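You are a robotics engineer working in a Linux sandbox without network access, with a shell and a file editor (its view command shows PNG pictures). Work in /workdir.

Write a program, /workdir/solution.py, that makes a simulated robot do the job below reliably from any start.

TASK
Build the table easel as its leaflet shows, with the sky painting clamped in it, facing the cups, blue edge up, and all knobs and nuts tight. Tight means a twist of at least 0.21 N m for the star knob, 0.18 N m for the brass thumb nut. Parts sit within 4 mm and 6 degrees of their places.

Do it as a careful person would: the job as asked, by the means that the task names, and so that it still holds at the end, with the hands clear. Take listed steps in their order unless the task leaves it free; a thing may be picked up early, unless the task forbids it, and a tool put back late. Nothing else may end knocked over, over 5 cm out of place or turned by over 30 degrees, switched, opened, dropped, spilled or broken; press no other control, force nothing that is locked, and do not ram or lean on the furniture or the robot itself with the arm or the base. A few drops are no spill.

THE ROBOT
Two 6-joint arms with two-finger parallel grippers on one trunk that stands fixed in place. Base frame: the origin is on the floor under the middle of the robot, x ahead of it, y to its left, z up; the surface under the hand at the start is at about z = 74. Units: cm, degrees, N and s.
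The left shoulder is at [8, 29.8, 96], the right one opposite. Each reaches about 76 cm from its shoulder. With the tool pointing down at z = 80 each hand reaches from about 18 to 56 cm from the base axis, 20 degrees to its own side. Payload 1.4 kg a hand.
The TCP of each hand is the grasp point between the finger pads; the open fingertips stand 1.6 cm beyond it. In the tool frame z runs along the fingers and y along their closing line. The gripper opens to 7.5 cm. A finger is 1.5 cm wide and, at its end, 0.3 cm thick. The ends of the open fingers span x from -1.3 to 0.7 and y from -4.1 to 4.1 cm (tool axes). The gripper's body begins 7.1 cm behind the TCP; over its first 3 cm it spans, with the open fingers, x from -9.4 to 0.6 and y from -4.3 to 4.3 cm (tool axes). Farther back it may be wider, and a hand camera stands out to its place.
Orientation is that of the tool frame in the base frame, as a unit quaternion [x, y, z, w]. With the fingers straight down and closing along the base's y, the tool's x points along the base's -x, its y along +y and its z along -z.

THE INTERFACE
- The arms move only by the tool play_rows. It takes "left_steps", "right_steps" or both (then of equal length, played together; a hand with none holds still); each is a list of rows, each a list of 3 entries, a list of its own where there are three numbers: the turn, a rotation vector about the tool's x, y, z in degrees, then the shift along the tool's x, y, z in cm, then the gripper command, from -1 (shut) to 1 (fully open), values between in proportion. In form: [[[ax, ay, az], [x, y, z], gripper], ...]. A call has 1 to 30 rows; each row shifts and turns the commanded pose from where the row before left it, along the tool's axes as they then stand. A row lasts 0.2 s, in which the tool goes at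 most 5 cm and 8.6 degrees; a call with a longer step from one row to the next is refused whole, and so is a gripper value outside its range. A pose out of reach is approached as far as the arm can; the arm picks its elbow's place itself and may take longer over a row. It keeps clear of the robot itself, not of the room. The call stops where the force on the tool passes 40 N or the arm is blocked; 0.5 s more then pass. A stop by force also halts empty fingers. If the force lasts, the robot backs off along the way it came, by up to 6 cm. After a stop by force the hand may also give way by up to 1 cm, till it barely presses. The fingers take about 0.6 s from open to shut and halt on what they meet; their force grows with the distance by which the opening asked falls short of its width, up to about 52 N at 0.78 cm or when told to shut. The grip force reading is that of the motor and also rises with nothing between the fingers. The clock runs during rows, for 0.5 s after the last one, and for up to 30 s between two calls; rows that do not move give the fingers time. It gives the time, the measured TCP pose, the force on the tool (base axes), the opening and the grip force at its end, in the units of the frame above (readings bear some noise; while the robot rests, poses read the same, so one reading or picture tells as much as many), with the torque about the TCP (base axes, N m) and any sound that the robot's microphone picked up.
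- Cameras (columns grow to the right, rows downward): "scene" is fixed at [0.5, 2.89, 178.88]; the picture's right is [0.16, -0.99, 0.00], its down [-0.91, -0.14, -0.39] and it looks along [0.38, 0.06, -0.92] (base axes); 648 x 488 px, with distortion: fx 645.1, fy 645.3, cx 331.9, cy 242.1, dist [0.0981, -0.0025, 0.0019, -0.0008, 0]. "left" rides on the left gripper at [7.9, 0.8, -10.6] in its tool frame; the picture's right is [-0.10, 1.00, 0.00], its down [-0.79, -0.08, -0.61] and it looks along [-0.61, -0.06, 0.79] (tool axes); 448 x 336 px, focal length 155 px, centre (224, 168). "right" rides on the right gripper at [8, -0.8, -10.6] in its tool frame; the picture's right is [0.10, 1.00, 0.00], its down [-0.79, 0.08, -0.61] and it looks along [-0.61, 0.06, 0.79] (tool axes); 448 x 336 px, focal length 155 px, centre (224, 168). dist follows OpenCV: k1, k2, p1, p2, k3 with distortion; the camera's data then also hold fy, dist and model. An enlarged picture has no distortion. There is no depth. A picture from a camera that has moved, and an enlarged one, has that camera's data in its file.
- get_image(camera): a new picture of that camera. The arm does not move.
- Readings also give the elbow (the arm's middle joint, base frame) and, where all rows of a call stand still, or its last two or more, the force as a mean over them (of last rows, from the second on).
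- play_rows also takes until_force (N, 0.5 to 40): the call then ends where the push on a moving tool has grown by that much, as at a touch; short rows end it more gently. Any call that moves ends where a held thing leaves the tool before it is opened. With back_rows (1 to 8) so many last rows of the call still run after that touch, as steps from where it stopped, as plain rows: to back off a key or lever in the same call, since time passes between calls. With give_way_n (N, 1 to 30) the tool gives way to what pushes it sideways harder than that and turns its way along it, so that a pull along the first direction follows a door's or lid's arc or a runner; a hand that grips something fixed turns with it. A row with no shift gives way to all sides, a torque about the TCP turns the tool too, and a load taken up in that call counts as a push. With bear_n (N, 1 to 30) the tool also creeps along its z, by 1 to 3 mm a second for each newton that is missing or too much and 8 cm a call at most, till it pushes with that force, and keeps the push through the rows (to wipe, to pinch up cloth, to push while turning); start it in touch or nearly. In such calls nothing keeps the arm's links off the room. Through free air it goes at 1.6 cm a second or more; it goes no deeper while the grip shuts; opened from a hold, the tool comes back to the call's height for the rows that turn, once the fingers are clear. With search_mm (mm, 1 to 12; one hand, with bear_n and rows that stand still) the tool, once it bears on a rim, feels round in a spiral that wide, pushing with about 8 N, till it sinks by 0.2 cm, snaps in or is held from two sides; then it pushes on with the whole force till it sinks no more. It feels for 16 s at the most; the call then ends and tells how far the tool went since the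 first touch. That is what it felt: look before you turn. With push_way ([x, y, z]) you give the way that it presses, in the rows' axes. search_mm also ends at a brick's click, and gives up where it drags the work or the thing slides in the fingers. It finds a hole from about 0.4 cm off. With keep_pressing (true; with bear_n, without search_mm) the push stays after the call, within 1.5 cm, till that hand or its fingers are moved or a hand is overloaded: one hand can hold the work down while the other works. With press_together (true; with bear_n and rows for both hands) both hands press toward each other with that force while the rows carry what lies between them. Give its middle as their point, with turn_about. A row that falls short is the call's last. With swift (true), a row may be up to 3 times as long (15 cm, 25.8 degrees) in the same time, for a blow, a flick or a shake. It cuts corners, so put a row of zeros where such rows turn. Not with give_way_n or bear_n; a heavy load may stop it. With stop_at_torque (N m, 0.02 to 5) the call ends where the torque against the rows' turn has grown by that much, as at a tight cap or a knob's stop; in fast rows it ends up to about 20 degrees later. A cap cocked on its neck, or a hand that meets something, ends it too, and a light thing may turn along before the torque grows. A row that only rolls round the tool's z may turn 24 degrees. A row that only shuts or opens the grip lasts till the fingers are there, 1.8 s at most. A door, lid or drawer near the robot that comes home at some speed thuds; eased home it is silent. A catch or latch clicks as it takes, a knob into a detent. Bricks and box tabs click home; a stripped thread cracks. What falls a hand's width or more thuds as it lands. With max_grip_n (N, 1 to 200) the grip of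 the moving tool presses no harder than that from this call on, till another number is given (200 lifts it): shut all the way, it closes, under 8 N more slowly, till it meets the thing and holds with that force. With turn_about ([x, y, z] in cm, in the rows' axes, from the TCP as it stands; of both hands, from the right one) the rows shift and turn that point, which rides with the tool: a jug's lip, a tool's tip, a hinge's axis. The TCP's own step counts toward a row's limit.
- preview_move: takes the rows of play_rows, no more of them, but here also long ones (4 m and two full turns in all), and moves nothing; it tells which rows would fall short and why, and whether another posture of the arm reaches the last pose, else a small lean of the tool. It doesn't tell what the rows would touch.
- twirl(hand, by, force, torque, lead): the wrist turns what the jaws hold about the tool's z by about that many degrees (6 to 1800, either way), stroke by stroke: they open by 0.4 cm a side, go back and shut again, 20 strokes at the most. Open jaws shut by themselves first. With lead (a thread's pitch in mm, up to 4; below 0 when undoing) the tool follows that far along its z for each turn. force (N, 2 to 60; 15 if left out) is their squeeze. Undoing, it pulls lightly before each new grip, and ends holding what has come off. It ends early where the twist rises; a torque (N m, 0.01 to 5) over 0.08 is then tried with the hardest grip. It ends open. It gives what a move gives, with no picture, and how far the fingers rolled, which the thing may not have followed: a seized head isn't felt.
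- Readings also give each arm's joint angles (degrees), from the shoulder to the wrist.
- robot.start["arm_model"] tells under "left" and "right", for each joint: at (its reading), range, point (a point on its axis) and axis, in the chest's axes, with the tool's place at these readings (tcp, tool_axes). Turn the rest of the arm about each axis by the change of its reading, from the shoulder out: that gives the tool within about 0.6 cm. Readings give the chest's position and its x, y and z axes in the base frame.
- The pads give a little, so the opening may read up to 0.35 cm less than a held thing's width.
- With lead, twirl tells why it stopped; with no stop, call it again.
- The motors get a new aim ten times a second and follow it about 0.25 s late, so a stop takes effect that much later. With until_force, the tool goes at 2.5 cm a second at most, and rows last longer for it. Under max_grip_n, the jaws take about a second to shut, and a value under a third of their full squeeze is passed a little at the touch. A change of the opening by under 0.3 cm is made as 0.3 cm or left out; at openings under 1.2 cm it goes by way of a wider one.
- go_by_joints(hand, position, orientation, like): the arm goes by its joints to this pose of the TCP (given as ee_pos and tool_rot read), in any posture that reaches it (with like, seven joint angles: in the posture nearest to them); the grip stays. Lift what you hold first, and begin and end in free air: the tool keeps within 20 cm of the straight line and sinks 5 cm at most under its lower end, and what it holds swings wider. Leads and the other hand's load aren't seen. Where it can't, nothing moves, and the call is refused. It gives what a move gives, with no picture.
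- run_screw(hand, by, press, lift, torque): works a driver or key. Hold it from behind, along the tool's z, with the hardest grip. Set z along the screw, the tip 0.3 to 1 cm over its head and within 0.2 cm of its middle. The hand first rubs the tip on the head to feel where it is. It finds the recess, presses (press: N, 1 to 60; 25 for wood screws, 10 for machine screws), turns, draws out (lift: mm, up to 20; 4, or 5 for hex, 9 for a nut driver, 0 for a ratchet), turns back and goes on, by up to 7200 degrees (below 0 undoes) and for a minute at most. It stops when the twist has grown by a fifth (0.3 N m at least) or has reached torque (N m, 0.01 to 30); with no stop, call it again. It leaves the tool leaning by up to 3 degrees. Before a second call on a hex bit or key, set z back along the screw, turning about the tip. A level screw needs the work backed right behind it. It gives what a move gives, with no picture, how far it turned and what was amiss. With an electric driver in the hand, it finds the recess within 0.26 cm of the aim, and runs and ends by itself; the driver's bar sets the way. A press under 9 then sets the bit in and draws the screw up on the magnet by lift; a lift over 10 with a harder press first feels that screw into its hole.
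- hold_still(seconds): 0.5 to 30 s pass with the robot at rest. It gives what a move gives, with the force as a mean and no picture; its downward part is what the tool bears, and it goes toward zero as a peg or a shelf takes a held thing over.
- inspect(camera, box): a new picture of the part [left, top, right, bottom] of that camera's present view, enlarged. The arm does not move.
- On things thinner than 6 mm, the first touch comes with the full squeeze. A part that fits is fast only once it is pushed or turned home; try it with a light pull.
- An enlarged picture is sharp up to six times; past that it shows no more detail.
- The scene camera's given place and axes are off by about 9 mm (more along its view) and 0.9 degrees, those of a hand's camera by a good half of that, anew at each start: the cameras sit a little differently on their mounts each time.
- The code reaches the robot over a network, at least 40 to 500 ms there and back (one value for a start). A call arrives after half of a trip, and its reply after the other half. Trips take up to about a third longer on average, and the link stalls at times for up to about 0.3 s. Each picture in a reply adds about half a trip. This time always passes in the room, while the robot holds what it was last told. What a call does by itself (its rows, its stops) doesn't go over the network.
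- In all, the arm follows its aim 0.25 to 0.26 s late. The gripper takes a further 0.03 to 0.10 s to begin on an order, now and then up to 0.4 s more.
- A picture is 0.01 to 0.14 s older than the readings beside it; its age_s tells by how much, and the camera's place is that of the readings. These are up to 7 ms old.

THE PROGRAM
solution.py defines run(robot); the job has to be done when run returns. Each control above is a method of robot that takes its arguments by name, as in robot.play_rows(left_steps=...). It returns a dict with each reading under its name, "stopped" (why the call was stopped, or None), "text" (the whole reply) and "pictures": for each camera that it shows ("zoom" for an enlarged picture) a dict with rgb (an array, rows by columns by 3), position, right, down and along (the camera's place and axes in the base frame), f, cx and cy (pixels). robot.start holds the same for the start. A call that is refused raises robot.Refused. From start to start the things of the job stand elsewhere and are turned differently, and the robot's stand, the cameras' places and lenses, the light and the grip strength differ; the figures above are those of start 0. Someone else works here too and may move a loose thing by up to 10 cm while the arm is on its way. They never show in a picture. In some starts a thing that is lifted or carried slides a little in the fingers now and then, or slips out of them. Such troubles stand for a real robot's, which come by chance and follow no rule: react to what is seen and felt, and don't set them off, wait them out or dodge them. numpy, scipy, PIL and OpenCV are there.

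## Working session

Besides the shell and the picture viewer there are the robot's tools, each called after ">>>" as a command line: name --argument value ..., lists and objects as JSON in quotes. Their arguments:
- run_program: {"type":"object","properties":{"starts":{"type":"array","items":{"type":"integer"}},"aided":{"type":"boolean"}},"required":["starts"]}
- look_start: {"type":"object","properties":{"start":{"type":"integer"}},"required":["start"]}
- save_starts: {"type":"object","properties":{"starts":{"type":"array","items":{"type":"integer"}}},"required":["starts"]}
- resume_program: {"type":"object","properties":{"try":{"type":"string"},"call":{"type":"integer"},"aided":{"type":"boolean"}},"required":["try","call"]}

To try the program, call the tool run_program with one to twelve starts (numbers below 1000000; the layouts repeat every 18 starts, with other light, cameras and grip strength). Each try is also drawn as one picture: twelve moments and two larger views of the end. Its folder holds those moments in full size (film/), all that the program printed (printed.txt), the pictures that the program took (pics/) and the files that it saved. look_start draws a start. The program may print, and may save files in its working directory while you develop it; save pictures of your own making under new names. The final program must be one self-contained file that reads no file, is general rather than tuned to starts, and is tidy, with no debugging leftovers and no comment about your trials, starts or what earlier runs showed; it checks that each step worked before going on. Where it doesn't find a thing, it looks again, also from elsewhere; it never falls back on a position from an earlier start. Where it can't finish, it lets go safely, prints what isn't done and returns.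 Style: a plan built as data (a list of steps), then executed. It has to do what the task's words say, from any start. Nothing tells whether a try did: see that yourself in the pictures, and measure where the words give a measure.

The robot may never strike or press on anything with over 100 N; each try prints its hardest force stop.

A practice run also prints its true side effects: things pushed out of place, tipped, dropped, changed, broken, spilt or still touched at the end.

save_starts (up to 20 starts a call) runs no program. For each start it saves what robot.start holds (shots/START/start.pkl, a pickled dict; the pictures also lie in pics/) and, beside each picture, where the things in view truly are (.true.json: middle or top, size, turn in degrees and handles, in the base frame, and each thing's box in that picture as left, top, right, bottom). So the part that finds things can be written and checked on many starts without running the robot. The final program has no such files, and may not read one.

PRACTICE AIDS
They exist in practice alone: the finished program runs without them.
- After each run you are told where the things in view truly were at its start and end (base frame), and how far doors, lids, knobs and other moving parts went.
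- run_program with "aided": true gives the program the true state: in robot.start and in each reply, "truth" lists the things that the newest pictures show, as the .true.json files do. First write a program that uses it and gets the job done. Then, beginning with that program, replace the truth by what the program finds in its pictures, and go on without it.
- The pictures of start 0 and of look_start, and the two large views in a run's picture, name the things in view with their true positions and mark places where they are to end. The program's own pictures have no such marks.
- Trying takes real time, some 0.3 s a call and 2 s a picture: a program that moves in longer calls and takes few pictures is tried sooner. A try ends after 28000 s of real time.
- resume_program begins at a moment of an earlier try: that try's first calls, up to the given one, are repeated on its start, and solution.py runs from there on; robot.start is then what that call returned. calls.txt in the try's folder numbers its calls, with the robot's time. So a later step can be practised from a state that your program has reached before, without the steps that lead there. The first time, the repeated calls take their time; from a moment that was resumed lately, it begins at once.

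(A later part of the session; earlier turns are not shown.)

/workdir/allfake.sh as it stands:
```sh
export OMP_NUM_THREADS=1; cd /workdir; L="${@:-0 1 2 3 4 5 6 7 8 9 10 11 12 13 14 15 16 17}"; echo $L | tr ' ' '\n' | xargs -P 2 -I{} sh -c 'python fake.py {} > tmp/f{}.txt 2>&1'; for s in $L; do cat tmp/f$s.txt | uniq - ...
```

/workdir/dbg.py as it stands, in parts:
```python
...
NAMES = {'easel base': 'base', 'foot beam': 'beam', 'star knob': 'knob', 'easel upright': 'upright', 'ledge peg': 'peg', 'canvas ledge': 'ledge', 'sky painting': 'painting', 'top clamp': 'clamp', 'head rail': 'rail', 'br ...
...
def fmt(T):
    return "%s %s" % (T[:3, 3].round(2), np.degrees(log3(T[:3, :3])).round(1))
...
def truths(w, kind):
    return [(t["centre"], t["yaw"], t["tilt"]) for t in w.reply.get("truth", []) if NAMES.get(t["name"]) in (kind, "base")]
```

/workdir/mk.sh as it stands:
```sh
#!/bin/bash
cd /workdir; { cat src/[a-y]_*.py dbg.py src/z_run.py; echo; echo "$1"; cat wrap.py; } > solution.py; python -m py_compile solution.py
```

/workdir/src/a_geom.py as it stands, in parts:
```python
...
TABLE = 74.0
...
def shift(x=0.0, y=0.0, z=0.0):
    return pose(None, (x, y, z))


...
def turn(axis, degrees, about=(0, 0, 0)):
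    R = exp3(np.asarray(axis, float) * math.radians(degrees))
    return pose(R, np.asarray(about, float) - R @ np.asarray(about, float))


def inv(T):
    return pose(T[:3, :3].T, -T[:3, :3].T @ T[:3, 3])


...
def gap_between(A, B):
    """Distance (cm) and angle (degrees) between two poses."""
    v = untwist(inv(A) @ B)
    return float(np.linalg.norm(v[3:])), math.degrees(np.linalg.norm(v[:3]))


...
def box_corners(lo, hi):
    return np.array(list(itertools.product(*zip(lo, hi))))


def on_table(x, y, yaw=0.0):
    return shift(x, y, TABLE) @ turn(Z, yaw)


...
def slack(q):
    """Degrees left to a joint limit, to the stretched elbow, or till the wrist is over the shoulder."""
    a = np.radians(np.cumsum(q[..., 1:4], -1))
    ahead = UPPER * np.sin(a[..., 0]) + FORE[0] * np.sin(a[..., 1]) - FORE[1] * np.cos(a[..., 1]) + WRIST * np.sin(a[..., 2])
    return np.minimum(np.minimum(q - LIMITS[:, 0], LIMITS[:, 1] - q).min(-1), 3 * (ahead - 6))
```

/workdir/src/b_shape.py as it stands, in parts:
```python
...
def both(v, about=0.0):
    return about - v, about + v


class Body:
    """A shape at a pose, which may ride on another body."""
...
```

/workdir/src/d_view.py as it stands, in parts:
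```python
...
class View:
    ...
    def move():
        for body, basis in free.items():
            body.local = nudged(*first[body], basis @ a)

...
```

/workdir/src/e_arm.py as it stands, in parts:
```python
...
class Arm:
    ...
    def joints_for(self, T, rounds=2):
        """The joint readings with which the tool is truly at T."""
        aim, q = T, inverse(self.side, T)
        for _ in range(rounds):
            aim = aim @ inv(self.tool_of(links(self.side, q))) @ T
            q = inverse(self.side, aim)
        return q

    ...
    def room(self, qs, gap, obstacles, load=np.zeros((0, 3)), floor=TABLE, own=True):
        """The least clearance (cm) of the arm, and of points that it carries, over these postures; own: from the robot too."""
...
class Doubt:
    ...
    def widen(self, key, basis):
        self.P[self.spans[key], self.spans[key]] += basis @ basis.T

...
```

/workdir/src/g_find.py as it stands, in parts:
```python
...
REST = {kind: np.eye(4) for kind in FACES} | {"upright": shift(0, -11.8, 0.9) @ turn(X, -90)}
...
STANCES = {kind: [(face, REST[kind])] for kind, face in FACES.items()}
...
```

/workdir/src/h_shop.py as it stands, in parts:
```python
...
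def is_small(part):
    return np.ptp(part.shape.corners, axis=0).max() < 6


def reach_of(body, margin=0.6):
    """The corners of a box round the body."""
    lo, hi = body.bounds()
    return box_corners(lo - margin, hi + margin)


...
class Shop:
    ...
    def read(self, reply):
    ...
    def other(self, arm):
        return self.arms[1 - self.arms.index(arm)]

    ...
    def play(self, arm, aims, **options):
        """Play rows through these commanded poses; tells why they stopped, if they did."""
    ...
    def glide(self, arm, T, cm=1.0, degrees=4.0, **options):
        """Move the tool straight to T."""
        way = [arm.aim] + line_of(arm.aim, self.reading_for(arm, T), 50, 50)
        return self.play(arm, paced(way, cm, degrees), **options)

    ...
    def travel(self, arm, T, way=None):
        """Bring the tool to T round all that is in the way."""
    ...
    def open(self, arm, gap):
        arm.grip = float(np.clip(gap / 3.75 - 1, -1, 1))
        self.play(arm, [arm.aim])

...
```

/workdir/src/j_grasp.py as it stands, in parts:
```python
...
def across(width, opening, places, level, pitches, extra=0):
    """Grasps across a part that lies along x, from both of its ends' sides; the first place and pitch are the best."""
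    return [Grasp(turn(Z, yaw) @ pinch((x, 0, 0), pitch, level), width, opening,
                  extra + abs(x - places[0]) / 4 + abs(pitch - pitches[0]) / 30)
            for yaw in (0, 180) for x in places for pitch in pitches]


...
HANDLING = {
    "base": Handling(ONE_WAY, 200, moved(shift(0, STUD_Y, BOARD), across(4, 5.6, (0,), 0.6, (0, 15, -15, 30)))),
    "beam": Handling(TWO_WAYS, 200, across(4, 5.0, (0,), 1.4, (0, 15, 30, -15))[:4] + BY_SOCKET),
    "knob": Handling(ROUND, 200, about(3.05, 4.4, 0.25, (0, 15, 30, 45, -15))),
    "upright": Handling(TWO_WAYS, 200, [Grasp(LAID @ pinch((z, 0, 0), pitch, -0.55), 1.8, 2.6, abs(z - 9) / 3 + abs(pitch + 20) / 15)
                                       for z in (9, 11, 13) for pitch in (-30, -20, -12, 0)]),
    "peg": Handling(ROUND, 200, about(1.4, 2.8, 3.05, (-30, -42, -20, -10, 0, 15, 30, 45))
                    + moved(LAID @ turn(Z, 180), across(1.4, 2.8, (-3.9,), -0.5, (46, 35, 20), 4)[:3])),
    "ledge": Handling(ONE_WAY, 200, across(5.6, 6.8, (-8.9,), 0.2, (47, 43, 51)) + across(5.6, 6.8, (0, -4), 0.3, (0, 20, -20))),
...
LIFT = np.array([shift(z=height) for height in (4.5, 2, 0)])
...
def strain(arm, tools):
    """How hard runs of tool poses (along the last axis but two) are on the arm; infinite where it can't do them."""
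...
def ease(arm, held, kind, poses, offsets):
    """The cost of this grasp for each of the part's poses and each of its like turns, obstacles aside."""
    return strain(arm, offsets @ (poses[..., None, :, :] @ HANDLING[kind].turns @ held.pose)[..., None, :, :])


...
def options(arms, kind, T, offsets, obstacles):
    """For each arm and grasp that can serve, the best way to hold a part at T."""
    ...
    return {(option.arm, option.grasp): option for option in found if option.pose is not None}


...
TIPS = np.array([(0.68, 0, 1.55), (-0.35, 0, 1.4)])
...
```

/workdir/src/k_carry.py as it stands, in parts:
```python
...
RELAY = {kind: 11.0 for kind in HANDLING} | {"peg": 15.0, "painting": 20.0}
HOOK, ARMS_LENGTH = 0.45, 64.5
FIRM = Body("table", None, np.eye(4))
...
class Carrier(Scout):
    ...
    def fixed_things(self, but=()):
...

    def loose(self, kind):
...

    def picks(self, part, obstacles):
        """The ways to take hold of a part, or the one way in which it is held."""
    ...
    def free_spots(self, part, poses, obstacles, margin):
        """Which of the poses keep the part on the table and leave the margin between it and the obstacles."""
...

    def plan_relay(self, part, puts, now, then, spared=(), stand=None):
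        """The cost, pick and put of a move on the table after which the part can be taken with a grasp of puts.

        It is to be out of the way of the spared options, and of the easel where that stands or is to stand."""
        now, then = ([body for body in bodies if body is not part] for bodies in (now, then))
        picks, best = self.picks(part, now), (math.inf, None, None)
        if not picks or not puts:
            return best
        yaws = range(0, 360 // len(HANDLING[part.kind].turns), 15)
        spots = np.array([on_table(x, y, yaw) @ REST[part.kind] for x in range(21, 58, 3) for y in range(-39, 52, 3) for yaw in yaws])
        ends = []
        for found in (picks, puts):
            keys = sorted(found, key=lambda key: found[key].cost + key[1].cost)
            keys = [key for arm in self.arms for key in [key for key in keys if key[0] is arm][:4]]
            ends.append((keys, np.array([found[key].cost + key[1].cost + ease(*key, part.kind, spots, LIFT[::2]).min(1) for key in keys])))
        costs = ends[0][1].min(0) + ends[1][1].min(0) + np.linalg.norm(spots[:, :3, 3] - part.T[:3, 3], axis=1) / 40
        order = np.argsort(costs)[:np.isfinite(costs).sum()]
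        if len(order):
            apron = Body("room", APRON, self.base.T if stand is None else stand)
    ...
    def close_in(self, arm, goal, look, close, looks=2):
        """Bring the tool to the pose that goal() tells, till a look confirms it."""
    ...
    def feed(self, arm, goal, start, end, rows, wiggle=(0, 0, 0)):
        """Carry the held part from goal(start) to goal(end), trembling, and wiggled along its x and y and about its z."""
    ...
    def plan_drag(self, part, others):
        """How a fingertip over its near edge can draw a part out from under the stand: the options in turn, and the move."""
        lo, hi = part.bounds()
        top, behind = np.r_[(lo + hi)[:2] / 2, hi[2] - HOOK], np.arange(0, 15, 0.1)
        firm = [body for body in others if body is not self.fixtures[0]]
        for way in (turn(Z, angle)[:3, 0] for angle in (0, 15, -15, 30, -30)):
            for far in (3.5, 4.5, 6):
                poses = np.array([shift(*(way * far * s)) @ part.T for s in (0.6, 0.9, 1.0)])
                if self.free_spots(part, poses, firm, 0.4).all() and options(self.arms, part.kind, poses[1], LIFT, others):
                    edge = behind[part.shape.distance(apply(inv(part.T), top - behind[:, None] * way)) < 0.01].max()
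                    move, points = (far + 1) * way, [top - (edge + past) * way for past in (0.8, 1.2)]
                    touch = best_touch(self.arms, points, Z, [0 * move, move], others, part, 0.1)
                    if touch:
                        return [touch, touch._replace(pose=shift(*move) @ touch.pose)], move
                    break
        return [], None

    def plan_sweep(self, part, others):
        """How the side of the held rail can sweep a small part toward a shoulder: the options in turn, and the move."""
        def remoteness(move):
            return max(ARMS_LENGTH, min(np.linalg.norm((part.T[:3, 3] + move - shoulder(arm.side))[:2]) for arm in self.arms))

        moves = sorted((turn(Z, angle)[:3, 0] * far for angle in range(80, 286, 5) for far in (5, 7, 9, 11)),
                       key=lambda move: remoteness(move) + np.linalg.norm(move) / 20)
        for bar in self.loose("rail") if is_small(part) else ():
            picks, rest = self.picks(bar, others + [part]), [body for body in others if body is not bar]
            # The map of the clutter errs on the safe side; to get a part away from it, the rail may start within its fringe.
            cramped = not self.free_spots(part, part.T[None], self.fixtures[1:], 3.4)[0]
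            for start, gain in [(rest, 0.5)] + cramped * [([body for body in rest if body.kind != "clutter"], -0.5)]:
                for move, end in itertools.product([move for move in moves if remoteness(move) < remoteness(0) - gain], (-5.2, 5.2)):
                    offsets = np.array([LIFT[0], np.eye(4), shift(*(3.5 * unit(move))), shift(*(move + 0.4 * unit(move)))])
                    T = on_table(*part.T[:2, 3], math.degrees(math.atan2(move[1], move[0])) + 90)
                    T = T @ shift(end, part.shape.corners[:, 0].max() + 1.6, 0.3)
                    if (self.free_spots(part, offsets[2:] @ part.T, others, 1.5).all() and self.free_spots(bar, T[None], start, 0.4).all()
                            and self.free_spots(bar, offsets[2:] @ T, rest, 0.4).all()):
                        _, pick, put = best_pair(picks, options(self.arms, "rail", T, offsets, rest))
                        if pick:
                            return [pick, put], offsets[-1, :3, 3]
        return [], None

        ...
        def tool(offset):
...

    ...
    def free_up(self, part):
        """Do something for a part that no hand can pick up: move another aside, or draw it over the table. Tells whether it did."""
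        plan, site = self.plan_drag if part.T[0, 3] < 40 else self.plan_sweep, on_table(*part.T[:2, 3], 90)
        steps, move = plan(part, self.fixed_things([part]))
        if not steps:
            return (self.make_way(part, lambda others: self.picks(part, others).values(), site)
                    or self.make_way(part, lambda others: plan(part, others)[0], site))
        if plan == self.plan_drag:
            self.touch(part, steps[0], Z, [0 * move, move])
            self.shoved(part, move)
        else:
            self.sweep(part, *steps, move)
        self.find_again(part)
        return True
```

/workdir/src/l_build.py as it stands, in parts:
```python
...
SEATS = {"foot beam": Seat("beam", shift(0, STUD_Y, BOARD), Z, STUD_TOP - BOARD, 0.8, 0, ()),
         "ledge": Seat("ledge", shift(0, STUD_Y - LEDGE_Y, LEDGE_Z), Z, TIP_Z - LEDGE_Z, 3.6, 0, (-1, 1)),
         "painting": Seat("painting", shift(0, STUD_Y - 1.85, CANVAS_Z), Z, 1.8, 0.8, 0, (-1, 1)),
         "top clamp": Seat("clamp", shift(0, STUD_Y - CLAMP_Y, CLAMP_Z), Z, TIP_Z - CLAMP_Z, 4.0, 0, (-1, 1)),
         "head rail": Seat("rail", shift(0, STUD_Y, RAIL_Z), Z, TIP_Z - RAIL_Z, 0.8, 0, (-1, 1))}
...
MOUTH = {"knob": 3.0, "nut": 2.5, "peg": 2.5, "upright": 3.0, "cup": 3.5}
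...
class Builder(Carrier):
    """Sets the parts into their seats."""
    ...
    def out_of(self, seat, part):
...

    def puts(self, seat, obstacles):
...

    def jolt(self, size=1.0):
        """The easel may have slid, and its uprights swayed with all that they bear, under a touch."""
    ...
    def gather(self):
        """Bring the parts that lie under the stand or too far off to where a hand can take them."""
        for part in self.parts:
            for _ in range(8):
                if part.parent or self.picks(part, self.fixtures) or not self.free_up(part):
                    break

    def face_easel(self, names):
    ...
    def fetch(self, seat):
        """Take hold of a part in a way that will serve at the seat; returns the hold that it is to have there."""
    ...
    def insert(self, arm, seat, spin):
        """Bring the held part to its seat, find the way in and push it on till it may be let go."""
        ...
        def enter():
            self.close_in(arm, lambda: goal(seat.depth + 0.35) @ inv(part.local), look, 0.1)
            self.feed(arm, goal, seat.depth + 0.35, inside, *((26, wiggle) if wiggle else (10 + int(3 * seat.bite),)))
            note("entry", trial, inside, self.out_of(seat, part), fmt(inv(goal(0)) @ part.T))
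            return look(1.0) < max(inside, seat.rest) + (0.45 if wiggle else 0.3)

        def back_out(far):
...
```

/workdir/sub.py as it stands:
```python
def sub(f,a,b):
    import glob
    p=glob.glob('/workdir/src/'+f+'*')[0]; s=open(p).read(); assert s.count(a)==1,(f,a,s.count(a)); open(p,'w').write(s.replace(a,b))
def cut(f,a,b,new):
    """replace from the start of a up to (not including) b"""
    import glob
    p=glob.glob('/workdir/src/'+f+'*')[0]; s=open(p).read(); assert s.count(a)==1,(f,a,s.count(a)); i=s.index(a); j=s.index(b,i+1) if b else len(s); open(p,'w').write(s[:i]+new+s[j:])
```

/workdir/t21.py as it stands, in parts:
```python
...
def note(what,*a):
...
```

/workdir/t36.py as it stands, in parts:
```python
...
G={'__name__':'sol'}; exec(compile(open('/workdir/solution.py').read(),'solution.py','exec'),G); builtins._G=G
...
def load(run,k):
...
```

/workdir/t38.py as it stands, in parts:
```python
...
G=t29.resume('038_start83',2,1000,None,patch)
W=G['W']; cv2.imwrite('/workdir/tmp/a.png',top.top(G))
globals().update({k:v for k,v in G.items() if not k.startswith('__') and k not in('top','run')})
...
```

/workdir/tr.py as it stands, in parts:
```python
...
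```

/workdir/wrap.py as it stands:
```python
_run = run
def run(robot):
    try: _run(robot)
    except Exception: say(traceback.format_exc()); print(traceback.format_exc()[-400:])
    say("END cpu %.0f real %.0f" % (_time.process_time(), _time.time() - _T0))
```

```bash
cd /workdir && python - <<'E'
import pickle,numpy as np
f=open('runs/039_start94/replies.pkl','rb'); n=-1; last=None
while True:
    try: a,k,r=pickle.load(f)
    except EOFError: break
    n+=1
    p=[(t['centre'],t['tilt']) for t in r.get('truth',[]) if 'ledge peg' in t['name'] and t['centre'][0]<33 and t['centre'][1]>5]
    if p and p!=last: print(n,p,a,[x for x in k]); last=p
    if n>700: break
E
awk '$2 ~ /^#(58[0-9]|59[01])$/' runs/039_start94/log.txt | cut -c1-220; grep "stopped" runs/039_start94/log.txt | grep -v "torque" | cut -c1-300
```

```text
0 [([27.3, 15.0, 76.4], 0)] start []
590 [([27.2, 15.0, 76.5], 1)] play_rows ['left_steps', 'max_grip_n']
591 [([24.8, 16.3, 74.7], 90)] play_rows ['left_steps']
608 [([26.2, 18.7, 74.7], 90)] play_rows ['left_steps']
628 [([30.6, 17.0, 74.7], 90)] play_rows ['left_steps']
629 [([30.3, 17.0, 74.7], 90)] play_rows ['left_steps']
680 [([30.4, 17.1, 74.7], 90)] play_rows ['left_steps', 'max_grip_n']
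681 [([30.3, 17.1, 79.1], 90)] play_rows ['left_steps']
1274 #580   play l 6  [26.8  15.11 84.29] F [-0.8, -1.7, 1.7] M [0.04, 0.03, 0.05] gap 2.63 
1274 #582   study 201 base 0.98/234 beam 0.93/150 clamp 1.00/162 upright 0.89/44 upright 0.96/128 rail 0.97/88 painting 0.71/14 cup 1.00/24 knob 0.92/13 nut 0.89/35 nut 0.90/29 peg 0.60/40 peg 0.75/59 knob 0.50/14 robot 
1278 #583   play l 14  [26.69 15.   81.38] F [0.8, 0.1, -0.6] M [0.02, 0.03, -0.01] gap 2.63 
1281 #584   play l 10  [27.05 15.19 81.32] F [0.0, -0.9, -0.3] M [0.01, 0.0, 0.0] gap 2.63 
1284 #585   play l 10  [26.81 15.27 81.2 ] F [-0.8, 0.4, 0.0] M [0.01, -0.02, 0.01] gap 2.63 
1284 #587   study 202 base 1.00/230 beam 0.96/156 clamp 0.99/155 upright 0.71/14 upright 0.93/106 rail 0.88/32 knob 0.86/37 nut 0.87/23 peg 0.44/18 peg 0.68/63 robot 0.99/118 robot 1.00/119
1284 #587 align [-0.18 -0.01  0.06] [ 0.1 -0.  -0.2]
1287 #588   play l 10  [26.86 15.23 81.38] F [0.7, 0.1, -0.3] M [-0.01, -0.03, -0.02] gap 2.63 
1291 #589   play l 14  [26.71 15.15 79.9 ] F [-0.3, -0.4, -0.7] M [-0.01, 0.0, -0.01] gap 2.63 
1292 #590   play l 1 {'max_grip_n': 200} [26.7  15.16 79.89] F [0.4, 0.0, 0.0] M [0.02, -0.02, -0.01] gap 1.24 
1294 #591   play l 7  [26.67 15.18 83.42] F [0.4, -0.1, -2.5] M [-0.04, -0.03, 0.02] gap 0.0 stopped in row 6 (left hand): the held thing left the tool; the commanded pose is now the measured one
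1294 #591 TROUBLE mount the peg is not where it was
1294 #591   play l 7  [26.67 15.18 83.42] F [0.4, -0.1, -2.5] M [-0.04, -0.03, 0.02] gap 0.0 stopped in row 6 (left hand): the held thing left the tool; the commanded pose is now the measured one
1452 #667   play l 15  [28.46 19.9  76.15] F [-0.6, -0.6, 2.2] M [0.03, 0.04, 0.03] gap 2.81 stops so far: 1, the hardest at 40 N | stopped in row 7 (left hand): the force on the tool passed its limit at 40 N (the readings are from after the stop); the commanded pose is now the measured one
1454 #668 TROUBLE mount the left hand was stopped
```

```bash
cd /workdir && cat > t39.py <<'E'
from t36 import *
import sys; sys.path.insert(0,'/workdir'); import top,cv2
W=load('039_start96',16); G['W']=W; cv2.imwrite('/workdir/tmp/a.png',top.top(G))
seat=SEATS['top clamp']; part=W.loose('clamp')[0]; print(fmt(part.T),fmt(W.base.T))
now=W.fixed_things(); gi=lambda d:sorted((k[0].side,HANDLING['clamp'].grasps.index(k[1]),round(float(o.cost),1)) for k,o in d.items())
print('picks',gi(W.picks(part,now))); print('puts',gi(W.puts(seat,W.fixed_things([part]))))
W=load('039_start96',9); part=W.loose('clamp')[0]; print(fmt(part.T),fmt(W.base.T))
print('picks',gi(W.picks(part,W.fixed_things())),'free',gi(W.picks(part,W.fixtures)));print('puts',gi(W.puts(seat,W.fixed_things([part]))))
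E
python t39.py
```

```text
[59.53 -4.09 74.  ] [  0.    0.  -87.7] [36.23  8.1  74.  ] [  0.    0.  -52.7]
picks []
puts [('left', 0, 6.2), ('left', 2, 0.5), ('left', 4, 5.0), ('left', 6, 0.5), ('left', 7, 0.3), ('left', 8, 4.5), ('left', 10, 0.5), ('left', 11, 0.4), ('left', 14, 0.5), ('left', 15, 0.3)]
[59.5 -4.  74. ] [  0.    0.  -87.7] [36.    7.97 74.  ] [  0.    0.  -50.1]
picks [] free []
puts [('left', 0, 5.9), ('left', 2, 0.4), ('left', 3, 0.3), ('left', 4, 4.8), ('left', 6, 0.4), ('left', 7, 0.3), ('left', 8, 4.3), ('left', 10, 0.4), ('left', 11, 0.3), ('left', 14, 0.4), ('left', 15, 0.2)]
```

```bash
cd /workdir && cat src/e_arm.py | sed -n 1,125p; cat > t39.py <<'E'
from t36 import *
W=load('039_start96',9); part=W.loose('clamp')[0]
for arm in W.arms[1:]:
  for i,g in enumerate(HANDLING['clamp'].grasps):
    T=part.T@g.pose; qs=np.array([arm.joints_for(o@T,1) for o in LIFT])
    if slack(qs).min()>-25: print(arm.side,i,T[:3,3].round(1),slack(qs).round(0),qs[-1].round(0),round(arm.room(qs,g.opening,W.fixtures,floor=TABLE-.6),1))
E
python t39.py
```

```text
# ---------------------------------------------------------------- an arm as it truly stands

JOINT_AXES = (2, 1, 1, 1, 0, 2)
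WEIGHTS = ((1, (0, 0, 15), 1.3), (2, (14, 0, 5), 1.0), (3, (4, 0, -4), 0.5), (6, (-4, 0, -9), 0.8))
ERRORS, PASSING = 28, slice(22, 28)
FINGER_CLOUDS = {way: FINGERS[way].cloud(0.8) for way in FINGERS}
LIMB_CLOUDS = {2: LIMBS[2].cloud(3.0), 3: LIMBS[3].cloud(2.2)}


def error_terms(F):
    """How the tool is turned and shifted from its reading by one standard deviation of each of the arm's errors.

    They are: the joints' zeros, their sag, the hand's seat, the stand's, and a rest that passes as the arm moves."""
    R, p = F[6][:3, :3], F[6][:3, 3]
    axes = np.array([frame[:3, k] for frame, k in zip(F, JOINT_AXES)])
    origins = np.array([frame[:3, 3] for frame in F[:6]])
    J = np.r_[axes.T, np.cross(axes, p - origins).T]
    centres = np.array([apply(F[i], c) for i, c, _ in WEIGHTS])
    borne = np.triu(np.ones((4, 4))) * [mass for *_, mass in WEIGHTS]
    arms = borne @ centres - borne.sum(1)[:, None] * origins[1:5]
    torques = 0.098 * (arms[:, 0] * axes[1:5, 1] - arms[:, 1] * axes[1:5, 0])
    return np.hstack([J * math.radians(1.7), J[:, 1:5] * torques * np.radians([0.3, 0.3, 1, 1]),
                      np.kron(np.diag([math.radians(1.5), 0.35]), R), play(1.0, 0.35), play(0.25, 0.12)])


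class Arm:
    """One arm: its readings, what is known of their errors, and its bodies."""

    def __init__(self, side, mount):
        self.side, self.mount, self.errors = side, mount, np.zeros(ERRORS)
        self.reading, self.aim, self.gap, self.grip = np.eye(4), np.eye(4), 7.5, 1.0
        self.load, self.grasp, self.watching, self.travelled = None, None, False, False
        self.tool = Body("tool", None, np.eye(4))
        self.camera = Body("camera", None, mount, self.tool)
        self.fingers = [Body("robot", FINGERS[way], np.eye(4), self.tool) for way in (-1, 1)]
        self.hand = [Body("robot", HAND_SHAPE, np.eye(4), self.tool), Body("lens", lens_shape(mount), np.eye(4), self.tool)]
        self.limbs = [Body("robot", shape, np.eye(4)) for shape in LIMBS]
        self.hand_cloud = np.vstack([body.shape.cloud(1.3) for body in self.hand])

    @property
    def q(self):
        return inverse(self.side, self.reading)

    def bodies(self):
        return self.fingers + self.hand + self.limbs

    def tool_of(self, F):
        return nudged(F[6], F[6][:3, 3], error_terms(F) @ self.errors)

    def update(self):
        F = links(self.side, self.q)
        self.tool.local = self.tool_of(F)
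        for way, finger in zip((-1, 1), self.fingers):
            finger.local = shift(y=way * self.gap / 2)
        for limb, frame in zip(self.limbs, F):
            limb.local = frame

    def joints_for(self, T, rounds=2):
        """The joint readings with which the tool is truly at T."""
        aim, q = T, inverse(self.side, T)
        for _ in range(rounds):
            aim = aim @ inv(self.tool_of(links(self.side, q))) @ T
            q = inverse(self.side, aim)
        return q

    def outline(self, gap):
        """Points on the hand in the tool's axes, and the room that each of them wants."""
        fingers = np.vstack([FINGER_CLOUDS[way] + (0, way * gap / 2, 0) for way in (-1, 1)])
        return np.vstack([fingers, self.hand_cloud]), np.r_[0.06 * (1.55 - fingers[:, 2]), np.full(len(self.hand_cloud), 0.5)]

    def room(self, qs, gap, obstacles, load=np.zeros((0, 3)), floor=TABLE, own=True):
        """The least clearance (cm) of the arm, and of points that it carries, over these postures; own: from the robot too."""
        points, pad = self.outline(gap)
        pad = np.r_[pad, np.zeros(len(load)), np.full(sum(map(len, LIMB_CLOUDS.values())), 0.5)]
        clouds, least = [], 9.0
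        for q in qs:
            F = links(self.side, q)
            hand = apply(self.tool_of(F), np.vstack([points, load]))
            clouds += [hand] + [apply(F[i], cloud) for i, cloud in LIMB_CLOUDS.items()]
            if own and hand[:, 0].min() < FRONT + 5:
                least = min(least, STAND.distance(apply(F[6], points)).min() - 0.55)
            for i in range(3 * own):
                least = min(least, 2 * LIMBS[i].distance(apply(inv(F[i]), hand[len(points) - len(self.hand_cloud)::3])).min() + 0.3)
        return min(least, clearance(np.vstack(clouds), obstacles, np.tile(pad, len(qs)), floor))


def distances(P, obstacles):
    """How far each point keeps from the obstacles; from 3.5 cm on, all is one."""
    d = np.full(len(P), 3.5)
    low, high = P.min(0) - 3.5, P.max(0) + 3.5
    for body in obstacles:
        lo, hi = body.bounds()
        if np.all(lo < high) and np.all(hi > low):
            near = np.flatnonzero(P[:, 2] < hi[2] + 3.5)
            for k in (0, 1):
                near = near[np.abs(P[near, k] - (lo[k] + hi[k]) / 2) < (hi[k] - lo[k]) / 2 + 3.5]
            if len(near):
                d[near] = np.minimum(d[near], body.shape.distance(apply(inv(body.T), P[near])))
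    return d


def clearance(P, obstacles, pad=0.0, floor=TABLE):
    """How far the points keep from the floor level and the obstacles, less their pads."""
    return float((np.minimum(distances(P, obstacles), P[:, 2] - floor) - pad).min())


class Doubt:
    """The joint covariance of all that is estimated: poses of bodies and errors of arms."""

    def __init__(self):
        self.spans, self.P = {}, np.zeros((0, 0))

    def reset(self, key, basis):
        if key not in self.spans:
            self.spans[key] = slice(len(self.P), len(self.P) + len(basis))
            self.P = np.pad(self.P, (0, len(basis)))
        self.P[self.spans[key]] = self.P[:, self.spans[key]] = 0
        self.widen(key, basis)

    def widen(self, key, basis):
        self.P[self.spans[key], self.spans[key]] += basis @ basis.T

    def widen_together(self, bases):
right 0 [59.5 -3.9 76. ] [-10. -10. -10.] [  26.   86.   14.   89.  -11. -111.] -0.1
right 1 [59.5 -4.1 75.8] [-10. -10. -10.] [  21.   87.   14.   83.    2. -106.] 0.3
right 2 [59.5 -3.7 76. ] [-13. -11. -10.] [  30.   87.   14.   97.  -24. -118.] -0.3
right 3 [59.5 -3.6 75.9] [-23. -20. -19.] [  33.   90.   14.  107.  -35. -127.] -0.1
right 4 [59.4 -0.9 76. ] [-10. -10. -10.] [  28.   86.   14.   90.  -11. -114.] -0.2
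right 5 [59.4 -1.1 75.8] [-10. -10. -10.] [  24.   87.   14.   83.    2. -109.] 0.2
right 6 [59.4 -0.7 76. ] [-14. -12. -10.] [  32.   88.   14.   98.  -23. -121.] -0.4
right 7 [59.4 -0.6 75.9] [-24. -22. -20.] [  35.   90.   14.  108.  -34. -129.] -0.2
right 8 [59.3  1.6 76. ] [-10. -10. -10.] [  30.   86.   14.   90.  -11. -116.] -0.3
right 9 [59.3  1.4 75.8] [-10. -10. -10.] [  26.   87.   14.   83.    2. -111.] 0.1
right 10 [59.3  1.8 76. ] [-15. -12. -11.] [  34.   88.   14.   99.  -23. -123.] -0.5
right 11 [59.3  1.9 75.9] [-25. -23. -21.] [  37.   90.   14.  109.  -33. -131.] -0.2
right 12 [59.6 -6.9 76. ] [-10. -10. -10.] [  23.   86.   14.   89.  -12. -108.] 0.0
right 13 [59.6 -7.1 75.8] [-10. -10. -10.] [  18.   86.   14.   83.    2. -103.] 0.4
right 14 [59.6 -6.7 76. ] [-12. -10. -10.] [  27.   87.   14.   96.  -25. -115.] -0.2
right 15 [59.6 -6.6 75.9] [-21. -19. -17.] [  31.   90.   14.  105.  -36. -124.] -0.1
right 16 [59.5 -4.1 76. ] [-10. -10. -10.] [25. 86. 14. 77. 15. 69.] 0.3
right 17 [59.5 -3.9 75.8] [-10. -10. -10.] [29. 87. 14. 82.  2. 66.] 0.0
right 18 [59.5 -4.3 76. ] [-10. -10. -10.] [21. 86. 14. 72. 30. 71.] 0.6
right 19 [59.5 -4.4 75.9] [-10. -10. -10.] [17. 88. 14. 67. 45. 73.] 0.8
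right 20 [59.6 -7.1 76. ] [-10. -10. -10.] [22. 86. 14. 78. 16. 72.] 0.4
right 21 [59.6 -6.9 75.8] [-10. -10. -10.] [27. 87. 14. 83.  2. 68.] 0.2
right 22 [59.6 -7.3 76. ] [-10. -10. -10.] [18. 86. 14. 74. 30. 75.] 0.6
right 23 [59.6 -7.4 75.9] [-10. -10. -10.] [14. 88. 14. 69. 45. 77.] 0.8
right 24 [59.7 -9.6 76. ] [-10. -10. -10.] [20. 86. 14. 79. 16. 74.] 0.4
right 25 [59.7 -9.4 75.8] [-10. -10. -10.] [24. 87. 14. 83.  2. 71.] 0.2
right 26 [59.7 -9.8 76. ] [-10. -10. -10.] [16. 86. 14. 75. 31. 77.] 0.6
right 27 [59.7 -9.9 75.9] [-10. -10. -10.] [11. 88. 14. 72. 46. 80.] 0.8
right 28 [59.4 -1.1 76. ] [-10. -10. -10.] [28. 86. 14. 77. 15. 66.] 0.2
right 29 [59.4 -0.9 75.8] [-10. -10. -10.] [32. 87. 14. 82.  2. 63.] -0.1
right 30 [59.4 -1.3 76. ] [-10. -10. -10.] [24. 86. 14. 71. 29. 68.] 0.5
right 31 [59.4 -1.4 75.9] [-10. -10. -10.] [20. 88. 14. 64. 44. 69.] 0.8
```

View /workdir/tmp/a.png

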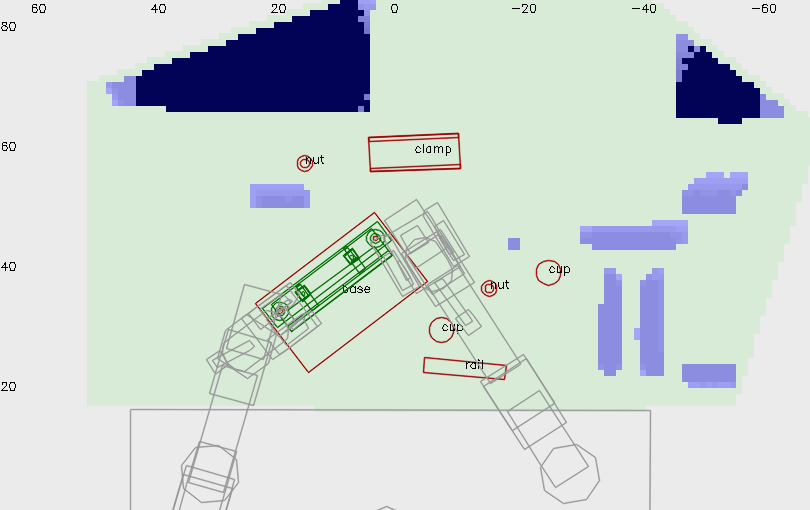

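```bash
cd /workdir && awk '$2 ~ /^#(659|66[0-9])$/' runs/039_start94/log.txt | cut -c1-200; grep -n "def slack" -A8 src/a_geom.py; grep -h "max_grip_n.*gap 1\.[1-4]" runs/039*/log.txt runs/03[4-6]*/log.txt | sed 's/.*gap//' | tr '\n' ' '
```

```text
1437 #659   play l 1  [  5.33  61.72 108.08] F [0.5, 0.6, 0.6] M [-0.01, -0.01, -0.03] gap 2.81 
1442 #660   play l 23  [28.51 20.06 80.43] F [2.4, 1.3, -0.1] M [0.0, 0.05, 0.0] gap 2.81 
1442 #662   study 218 base 0.86/406 beam 0.92/79 clamp 0.75/114 painting 0.94/35 knob 0.85/20 nut 0.65/34 peg 0.87/119 cup 0.79/14 robot 0.98/58 robot 0.97/63
1447 #663   play l 14  [28.48 19.77 77.96] F [-0.8, -0.1, 1.1] M [0.0, 0.01, -0.03] gap 2.81 
1449 #664   play l 10  [28.65 19.87 77.89] F [-0.8, 0.1, -2.0] M [0.0, -0.03, -0.03] gap 2.81 
1449 #666   study 219 base 0.83/421 beam 0.98/45 clamp 0.76/140 painting 0.82/78 cup 0.93/28 nut 0.72/36 peg 0.85/86 cup 0.57/14 robot 0.98/93 robot 0.98/98
1449 #666 align [-0.07  0.09  0.08] [ 0.2 -0.   0. ]
1452 #667   play l 15  [28.46 19.9  76.15] F [-0.6, -0.6, 2.2] M [0.03, 0.04, 0.03] gap 2.81 stops so far: 1, the hardest at 40 N | stopped in row 7 (left hand): the force on the tool passed its limit
1454 #668   play l 5  [28.64 19.93 77.97] F [1.3, 0.3, -1.4] M [-0.02, -0.02, 0.02] gap 2.81 stops so far: 1, the hardest at 40 N
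1454 #668 TROUBLE mount the left hand was stopped
1454 #668 choose peg 10.9 left 9
1455 #669   play l 1  [28.63 19.92 77.97] F [1.6, -0.8, -1.9] M [-0.02, -0.05, -0.03] gap 2.81 stops so far: 1, the hardest at 40 N
156:def slack(q):
157-    """Degrees left to a joint limit, to the stretched elbow, or till the wrist is over the shoulder."""
158-    a = np.radians(np.cumsum(q[..., 1:4], -1))
159-    ahead = UPPER * np.sin(a[..., 0]) + FORE[0] * np.sin(a[..., 1]) - FORE[1] * np.cos(a[..., 1]) + WRIST * np.sin(a[..., 2])
160-    return np.minimum(np.minimum(q - LIMITS[:, 0], LIMITS[:, 1] - q).min(-1), 3 * (ahead - 6))
 1.25   1.22   1.24   1.24   1.24   1.24 stops so far: 1, the hardest at 40 N  1.22   1.25   1.26   1.23   1.23   1.23  
```

```bash
cd /workdir && awk '$2 ~ /^#(40[0-6])$/' runs/039_start96/log.txt | cut -c1-260; python tr.py 039_start96 400 406 "easel base"; grep -h "heard" runs/039*/log.txt | sed 's/.*#\([0-9]*\).*heard/\1 heard/' | head; grep -c "lifted" runs/03*/log.txt | tr '\n' ' '; grep "seek [a-z]* " runs/039*/log.txt | cut -c1-100
```

```text
 875 #400   play l 16  [43.97 11.7  78.08] F [-3.4, 2.5, 0.6] M [-0.05, -0.02, 0.05] gap 5.65 
 878 #401   play l 10  [44.11 11.74 78.28] F [3.3, -1.9, -1.1] M [0.0, -0.01, 0.0] gap 5.65 
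 880 #402   play l 1 {'max_grip_n': 200} [44.2  11.7  78.33] F [-5.3, 1.9, 0.8] M [-0.16, -0.3, -0.07] gap 3.97 
 882 #403   play l 7  [44.54 11.38 82.2 ] F [3.1, -0.9, -7.0] M [0.03, -0.17, 0.0] gap 3.97 
 882 #404   study 154 base 0.93/207 beam 0.98/156 clamp 0.93/96 rail 0.76/21 knob 0.82/40 nut 0.91/56 peg 0.92/62
 882 #404 lifted [ 0.03 -0.06  0.04] [ 0.4 -0.2  0. ]
 885 #405   play l 9  [38.5  10.82 83.36] F [-1.6, 1.3, -0.6] M [-0.08, 0.03, -0.03] gap 0.0 stopped in row 9 (left hand): the held thing left the tool; the commanded pose is now the measured one
 885 #405 TROUBLE face_easel the base is not where it was
 890 #406   play l 25  [  6.01  60.66 107.78] F [-0.8, 0.3, -1.5] M [0.03, 0.01, -0.01] gap 0.0 
400 l 16 [43.97, 11.7, 78.08] F [-3.4, 2.5, 0.6] M [-0.05, -0.02, 0.05]  ([40.4, 11.5, 77.5], -90.0, 0, 74.0)
401 l 10 [44.11, 11.74, 78.28] F [3.3, -1.9, -1.1] M [0.0, -0.01, 0.0]  ([40.4, 11.5, 77.5], -90.0, 0, 74.0)
402 l 1 [44.2, 11.7, 78.33] F [-5.3, 1.9, 0.8] M [-0.16, -0.3, -0.07]  ([40.4, 11.5, 77.5], -90.0, 0, 74.0)
403 l 7 [44.54, 11.38, 82.2] F [3.1, -0.9, -7.0] M [0.03, -0.17, 0.0]  ([40.8, 11.1, 81.2], -90.0, 1, 77.4)
405 l 9 [38.5, 10.82, 83.36] F [-1.6, 1.3, -0.6] M [-0.08, 0.03, -0.03] stopped in row 9 ( ([38.0, 9.3, 77.5], -62.0, 0, 74.0)
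406 l 25 [6.01, 60.66, 107.78] F [-0.8, 0.3, -1.5] M [0.03, 0.01, -0.01]  ([38.0, 9.3, 77.5], -62.0, 0, 74.0)
runs/030_start12/log.txt:5 runs/031_start36/log.txt:0 runs/031_start37/log.txt:0 runs/031_start38/log.txt:0 runs/031_start39/log.txt:0 runs/031_start40/log.txt:0 runs/031_start41/log.txt:0 runs/031_start42/log.txt:0 runs/031_start43/log.txt:0 runs/031_start44/log.txt:0 runs/031_start45/log.txt:0 runs/031_start46/log.txt:0 runs/031_start47/log.txt:0 runs/032_start48/log.txt:0 runs/032_start49/log.txt:0 runs/032_start50/log.txt:0 runs/032_start51/log.txt:0 runs/032_start52/log.txt:0 runs/032_start53/log.txt:0 runs/033_start56/log.txt:5 runs/033_start62/log.txt:5 runs/033_start63/log.txt:9 runs/033_start66/log.txt:0 runs/034_start54/log.txt:0 runs/034_start56/log.txt:9 runs/034_start62/log.txt:7 runs/034_start63/log.txt:17 runs/035_start54/log.txt:0 runs/035_start60/log.txt:5 runs/035_start62/log.txt:6 runs/035_start66/log.txt:0 runs/036_start54/log.txt:0 runs/037_start57/log.txt:3 runs/037_start61/log.txt:0 runs/037_start65/log.txt:0 runs/037_start72/log.txt:0 runs/038_start75/log.txt:9 runs/038_start79/log.txt:2 runs/038_start83/log.txt:3 runs/038_start90/log.txt:2 runs/039_start100/log.txt:3 runs/039_start92/log.txt:16 runs/039_start94/log.txt:20 runs/039_start96/log.txt:12 runs/039_start100/log.txt: 105 #33 seek beam 0.20430107526881722 0.7349397590361446
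runs/039_start92/log.txt:1591 #803 seek base 0.5018115942028986 0.8822463768115942
runs/039_start92/log.txt:1622 #821 seek base 0.4500601684717208 0.8683729433272395
runs/039_start94/log.txt: 776 #343 seek clamp 0.04310344827586207 0.43109540636042404
runs/039_start94/log.txt:1797 #851 seek rail 0.3140495867768595 0.9022556390977443
runs/039_start94/log.txt:2689 #1349 seek cup 0.4782608695652174 0.9090909090909091
```

```bash
cd /workdir && cat > ed8.py <<'E'
exec(open('sub.py').read())
# far drags
sub('k_','''        """How a fingertip over its near edge can draw a part out from under the stand: the options in turn, and the move."""
''','''        """How a fingertip over its edge can draw a part out from the stand, or in from afar: the options in turn, and the move."""
''')
sub('k_','for way in (turn(Z, angle)[:3, 0] for angle in (0, 15, -15, 30, -30)):','for way in (turn(Z, 180 * (top[0] > MIDWAY) + angle)[:3, 0] for angle in (0, 15, -15, 30, -30)):')
sub('k_','HOOK, ARMS_LENGTH = 0.45, 64.5','HOOK, MIDWAY, ARMS_LENGTH = 0.45, 40.0, 64.5')
sub('k_','''        plan, site = self.plan_drag if part.T[0, 3] < 40 else self.plan_sweep, on_table(*part.T[:2, 3], 90)
''','''        plan = self.plan_sweep if part.T[0, 3] > MIDWAY and is_small(part) else self.plan_drag
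        site = on_table(*part.T[:2, 3], 90)
''')
sub('k_','''        for bar in self.loose("rail") if is_small(part) else ():
''','''        for bar in self.loose("rail"):
''')
sub('l_','''                if part.parent or self.picks(part, self.fixtures) or not self.free_up(part):
                    break
''','''                farther = Body(part.kind, part.shape, shift(0.7 * (part.T[0, 3] > MIDWAY and not is_small(part))) @ part.T)
                if part.parent or self.picks(farther, self.fixtures) or not self.free_up(part):
                    break
''')
sub('k_','''                if self.free_spots(part, poses, firm, 0.4).all() and options(self.arms, part.kind, poses[1], LIFT, others):''','''                if self.free_spots(part, poses, firm, 0.4).all() and options(self.arms, part.kind, poses[1], LIFT, others):''')
# lying pegs
sub('j_','across(1.4, 2.8, (-3.9,), -0.5, (46, 35, 20), 4)[:3])),','across(1.4, 2.8, (-3.9,), -0.5, (46, 35, 20, 0, -20), 4)[:5])),')
sub('j_','''    return strain(arm, offsets @ (poses[..., None, :, :] @ HANDLING[kind].turns @ held.pose)[..., None, :, :])
''','''    tools = offsets @ (poses[..., None, :, :] @ HANDLING[kind].turns @ held.pose)[..., None, :, :]
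    lowest = tools[..., 2, :] @ np.array([(x, y, z, 1) for x, _, z in TIPS for y in both(held.opening / 2)]).T
    return np.where(lowest.min((-1, -2)) < TABLE - 0.1, np.inf, strain(arm, tools))
''')
sub('k_','''        yaws = range(0, 360 // len(HANDLING[part.kind].turns), 15)
        spots = np.array([on_table(x, y, yaw) @ REST[part.kind] for x in range(21, 58, 3) for y in range(-39, 52, 3) for yaw in yaws])
''','''        rests = [turn(Z, yaw) @ rest for _, rest in STANCES[part.kind][part.kind == "painting":]
                 for yaw in (range(0, 360 // len(HANDLING[part.kind].turns), 15) if rest[2, 2] > 0.5 or part.kind == "upright" else range(0, 360, 45))]
        spots = np.array([on_table(x, y, 0) @ rest for x in range(21, 58, 3) for y in range(-39, 52, 3) for rest in rests])
''')
# entry
sub('l_','''            return look(1.0) < max(inside, seat.rest) + (0.45 if wiggle else 0.3)
''','''            deep = look(1.0) < max(inside, seat.rest) + (0.45 if wiggle else 0.3)
            return deep and np.linalg.norm((inv(self.site(seat)) @ part.T)[:2, 3]) < (0.55 if is_small(part) else 0.8)
''')
E
python ed8.py; ./mk.sh; grep -n "def on_table" -A4 src/a_geom.py; time K='TROUBLE|Error|File|LIMIT|touch|relay' N=14 ./allfake.sh 6 4
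cat > bench3.py <<'E'
def bench(self, name):
    seat = SEATS[name]
    if seat.kind == "knob":
        k = {1: 2, 2: 0, 3: 3, 4: 1}[1 + int(abs(self.base.T[0, 3]) * 0) + BENCH(self)]
        HANDLING["knob"].grasps[:] = [HANDLING["knob"].grasps[k]]
    put = self.fetch(seat); arm, part = put.arm, put.arm.load
    spin = min(HANDLING[seat.kind].turns, key=lambda T: gap_between(self.site(seat) @ T, put.pose)[1])
    trial = np.zeros(2)
    def goal(out): return self.site(seat, out) @ shift(*trial) @ spin
    def look(jolt=0.0):
        self.jolt(jolt); self.doubt.widen(part, jolt * play((0, 1, 0), 0.02))
        mouth = box_corners(*both(MOUTH.get(seat.kind, 4.0), self.site(seat, seat.depth)[:3, 3]))
        self.look(arm, mouth, self.base, afar=mouth if self.other(arm).watching else np.r_[mouth, reach_of(part, 1.5)])
        return self.out_of(seat, part)
    self.travel(arm, goal(seat.depth + 1.2) @ inv(part.local)); look(0.3)
    self.close_in(arm, lambda: goal(seat.depth + 1.2) @ inv(part.local), look, 0.3, 1)
    ahead = spin[:2, 0]; rng = np.random.default_rng(1)
    for i in range(NB):
        if i % 4 == 0: bias = rng.normal(size=2) * 0.1
        mode = i % 4; trial = bias - 0.2 * ahead * (mode in (1, 3))
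        self.close_in(arm, lambda: goal(seat.depth + 0.45) @ inv(part.local), look, 0.12, 1)
        pre = [t["centre"] for t in self.reply["truth"] if NAMES.get(t["name"]) == seat.kind and t["centre"][2] > 78]
        self.feed(arm, goal, seat.depth + 0.45, seat.rest - 0.1, *((28, (0.35, 0.3, 0)) if mode > 1 else (12,)))
        t = [t["centre"] for t in self.reply["truth"] if NAMES.get(t["name"]) == seat.kind and t["centre"][2] > 78]
        out = look(1.0); off = (inv(self.site(seat) @ spin) @ part.T)[:3, 3]
        note("BENCH", mode, "bias", (spin[:2, :2].T @ bias).round(2), "IN" if out < seat.rest + 0.3 and np.linalg.norm(off[:2]) < 0.55 else "--", off, pre, t, truths(self, "base"))
        self.glide(arm, shift(z=max(0, seat.depth + 0.9 - out)) @ arm.tool.T, 0.6)
Builder.bench = bench
NB = 32
BENCH = lambda w: [int(x) for x in os.getcwd().split("start")[-1:]][0] % 4 if "start" in os.getcwd() else int(abs(w.base.T[1, 3]) * 7) % 4
PLAN = [("survey",), ("mount", "foot beam"), ("bench", "left knob")]
TRIES = 1
E
grep -n "getcwd\|chdir" runs/039_start92/printed.txt; cat runs/039_start92/printed.txt; ls runs/039_start92 | grep -v "^v\|state"
```

```text
90:def on_table(x, y, yaw=0.0):
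91-    return shift(x, y, TABLE) @ turn(Z, yaw)
92-
93-
94-DOWN = pose(np.diag([-1.0, 1.0, -1.0]))
done
== 6 68s sim 1474 pics 368 calls 541
 358 #145 touch clamp right [62.06 -4.71 77.26] [-99.6  99.6 -13.3] [[-0.0, 0.0, 0.0], [-4.5, 0.0, 0.0]]
 423 #166 relay ledge inf 7.2
 454 #177 relay clamp inf inf
done
== 4 63s sim 1447 pics 356 calls 537
 493 #188 relay ledge inf inf
done
calls.txt
film
film.png
log.txt
pics
printed.txt
replies.pkl
solution.py
real	1m8.268s
user	2m10.519s
sys	0m0.337s
```

```bash
cd /workdir && python - <<'E'
s=open('bench3.py').read()
s=s.replace('''k = {1: 2, 2: 0, 3: 3, 4: 1}[1 + int(abs(self.base.T[0, 3]) * 0) + BENCH(self)]''','''open("/workdir/tmp/counter", "a").write("x"); k = (2, 0, 3, 1)[(len(open("/workdir/tmp/counter").read()) - 1) % 4]; note("GRASP", k)''')
s=s.replace('''BENCH = lambda w: [int(x) for x in os.getcwd().split("start")[-1:]][0] % 4 if "start" in os.getcwd() else int(abs(w.base.T[1, 3]) * 7) % 4\n''','')
open('bench3.py','w').write(s)
E
rm -f tmp/counter; ./mk.sh "$(cat bench3.py)"
```

```text
(no output)
```

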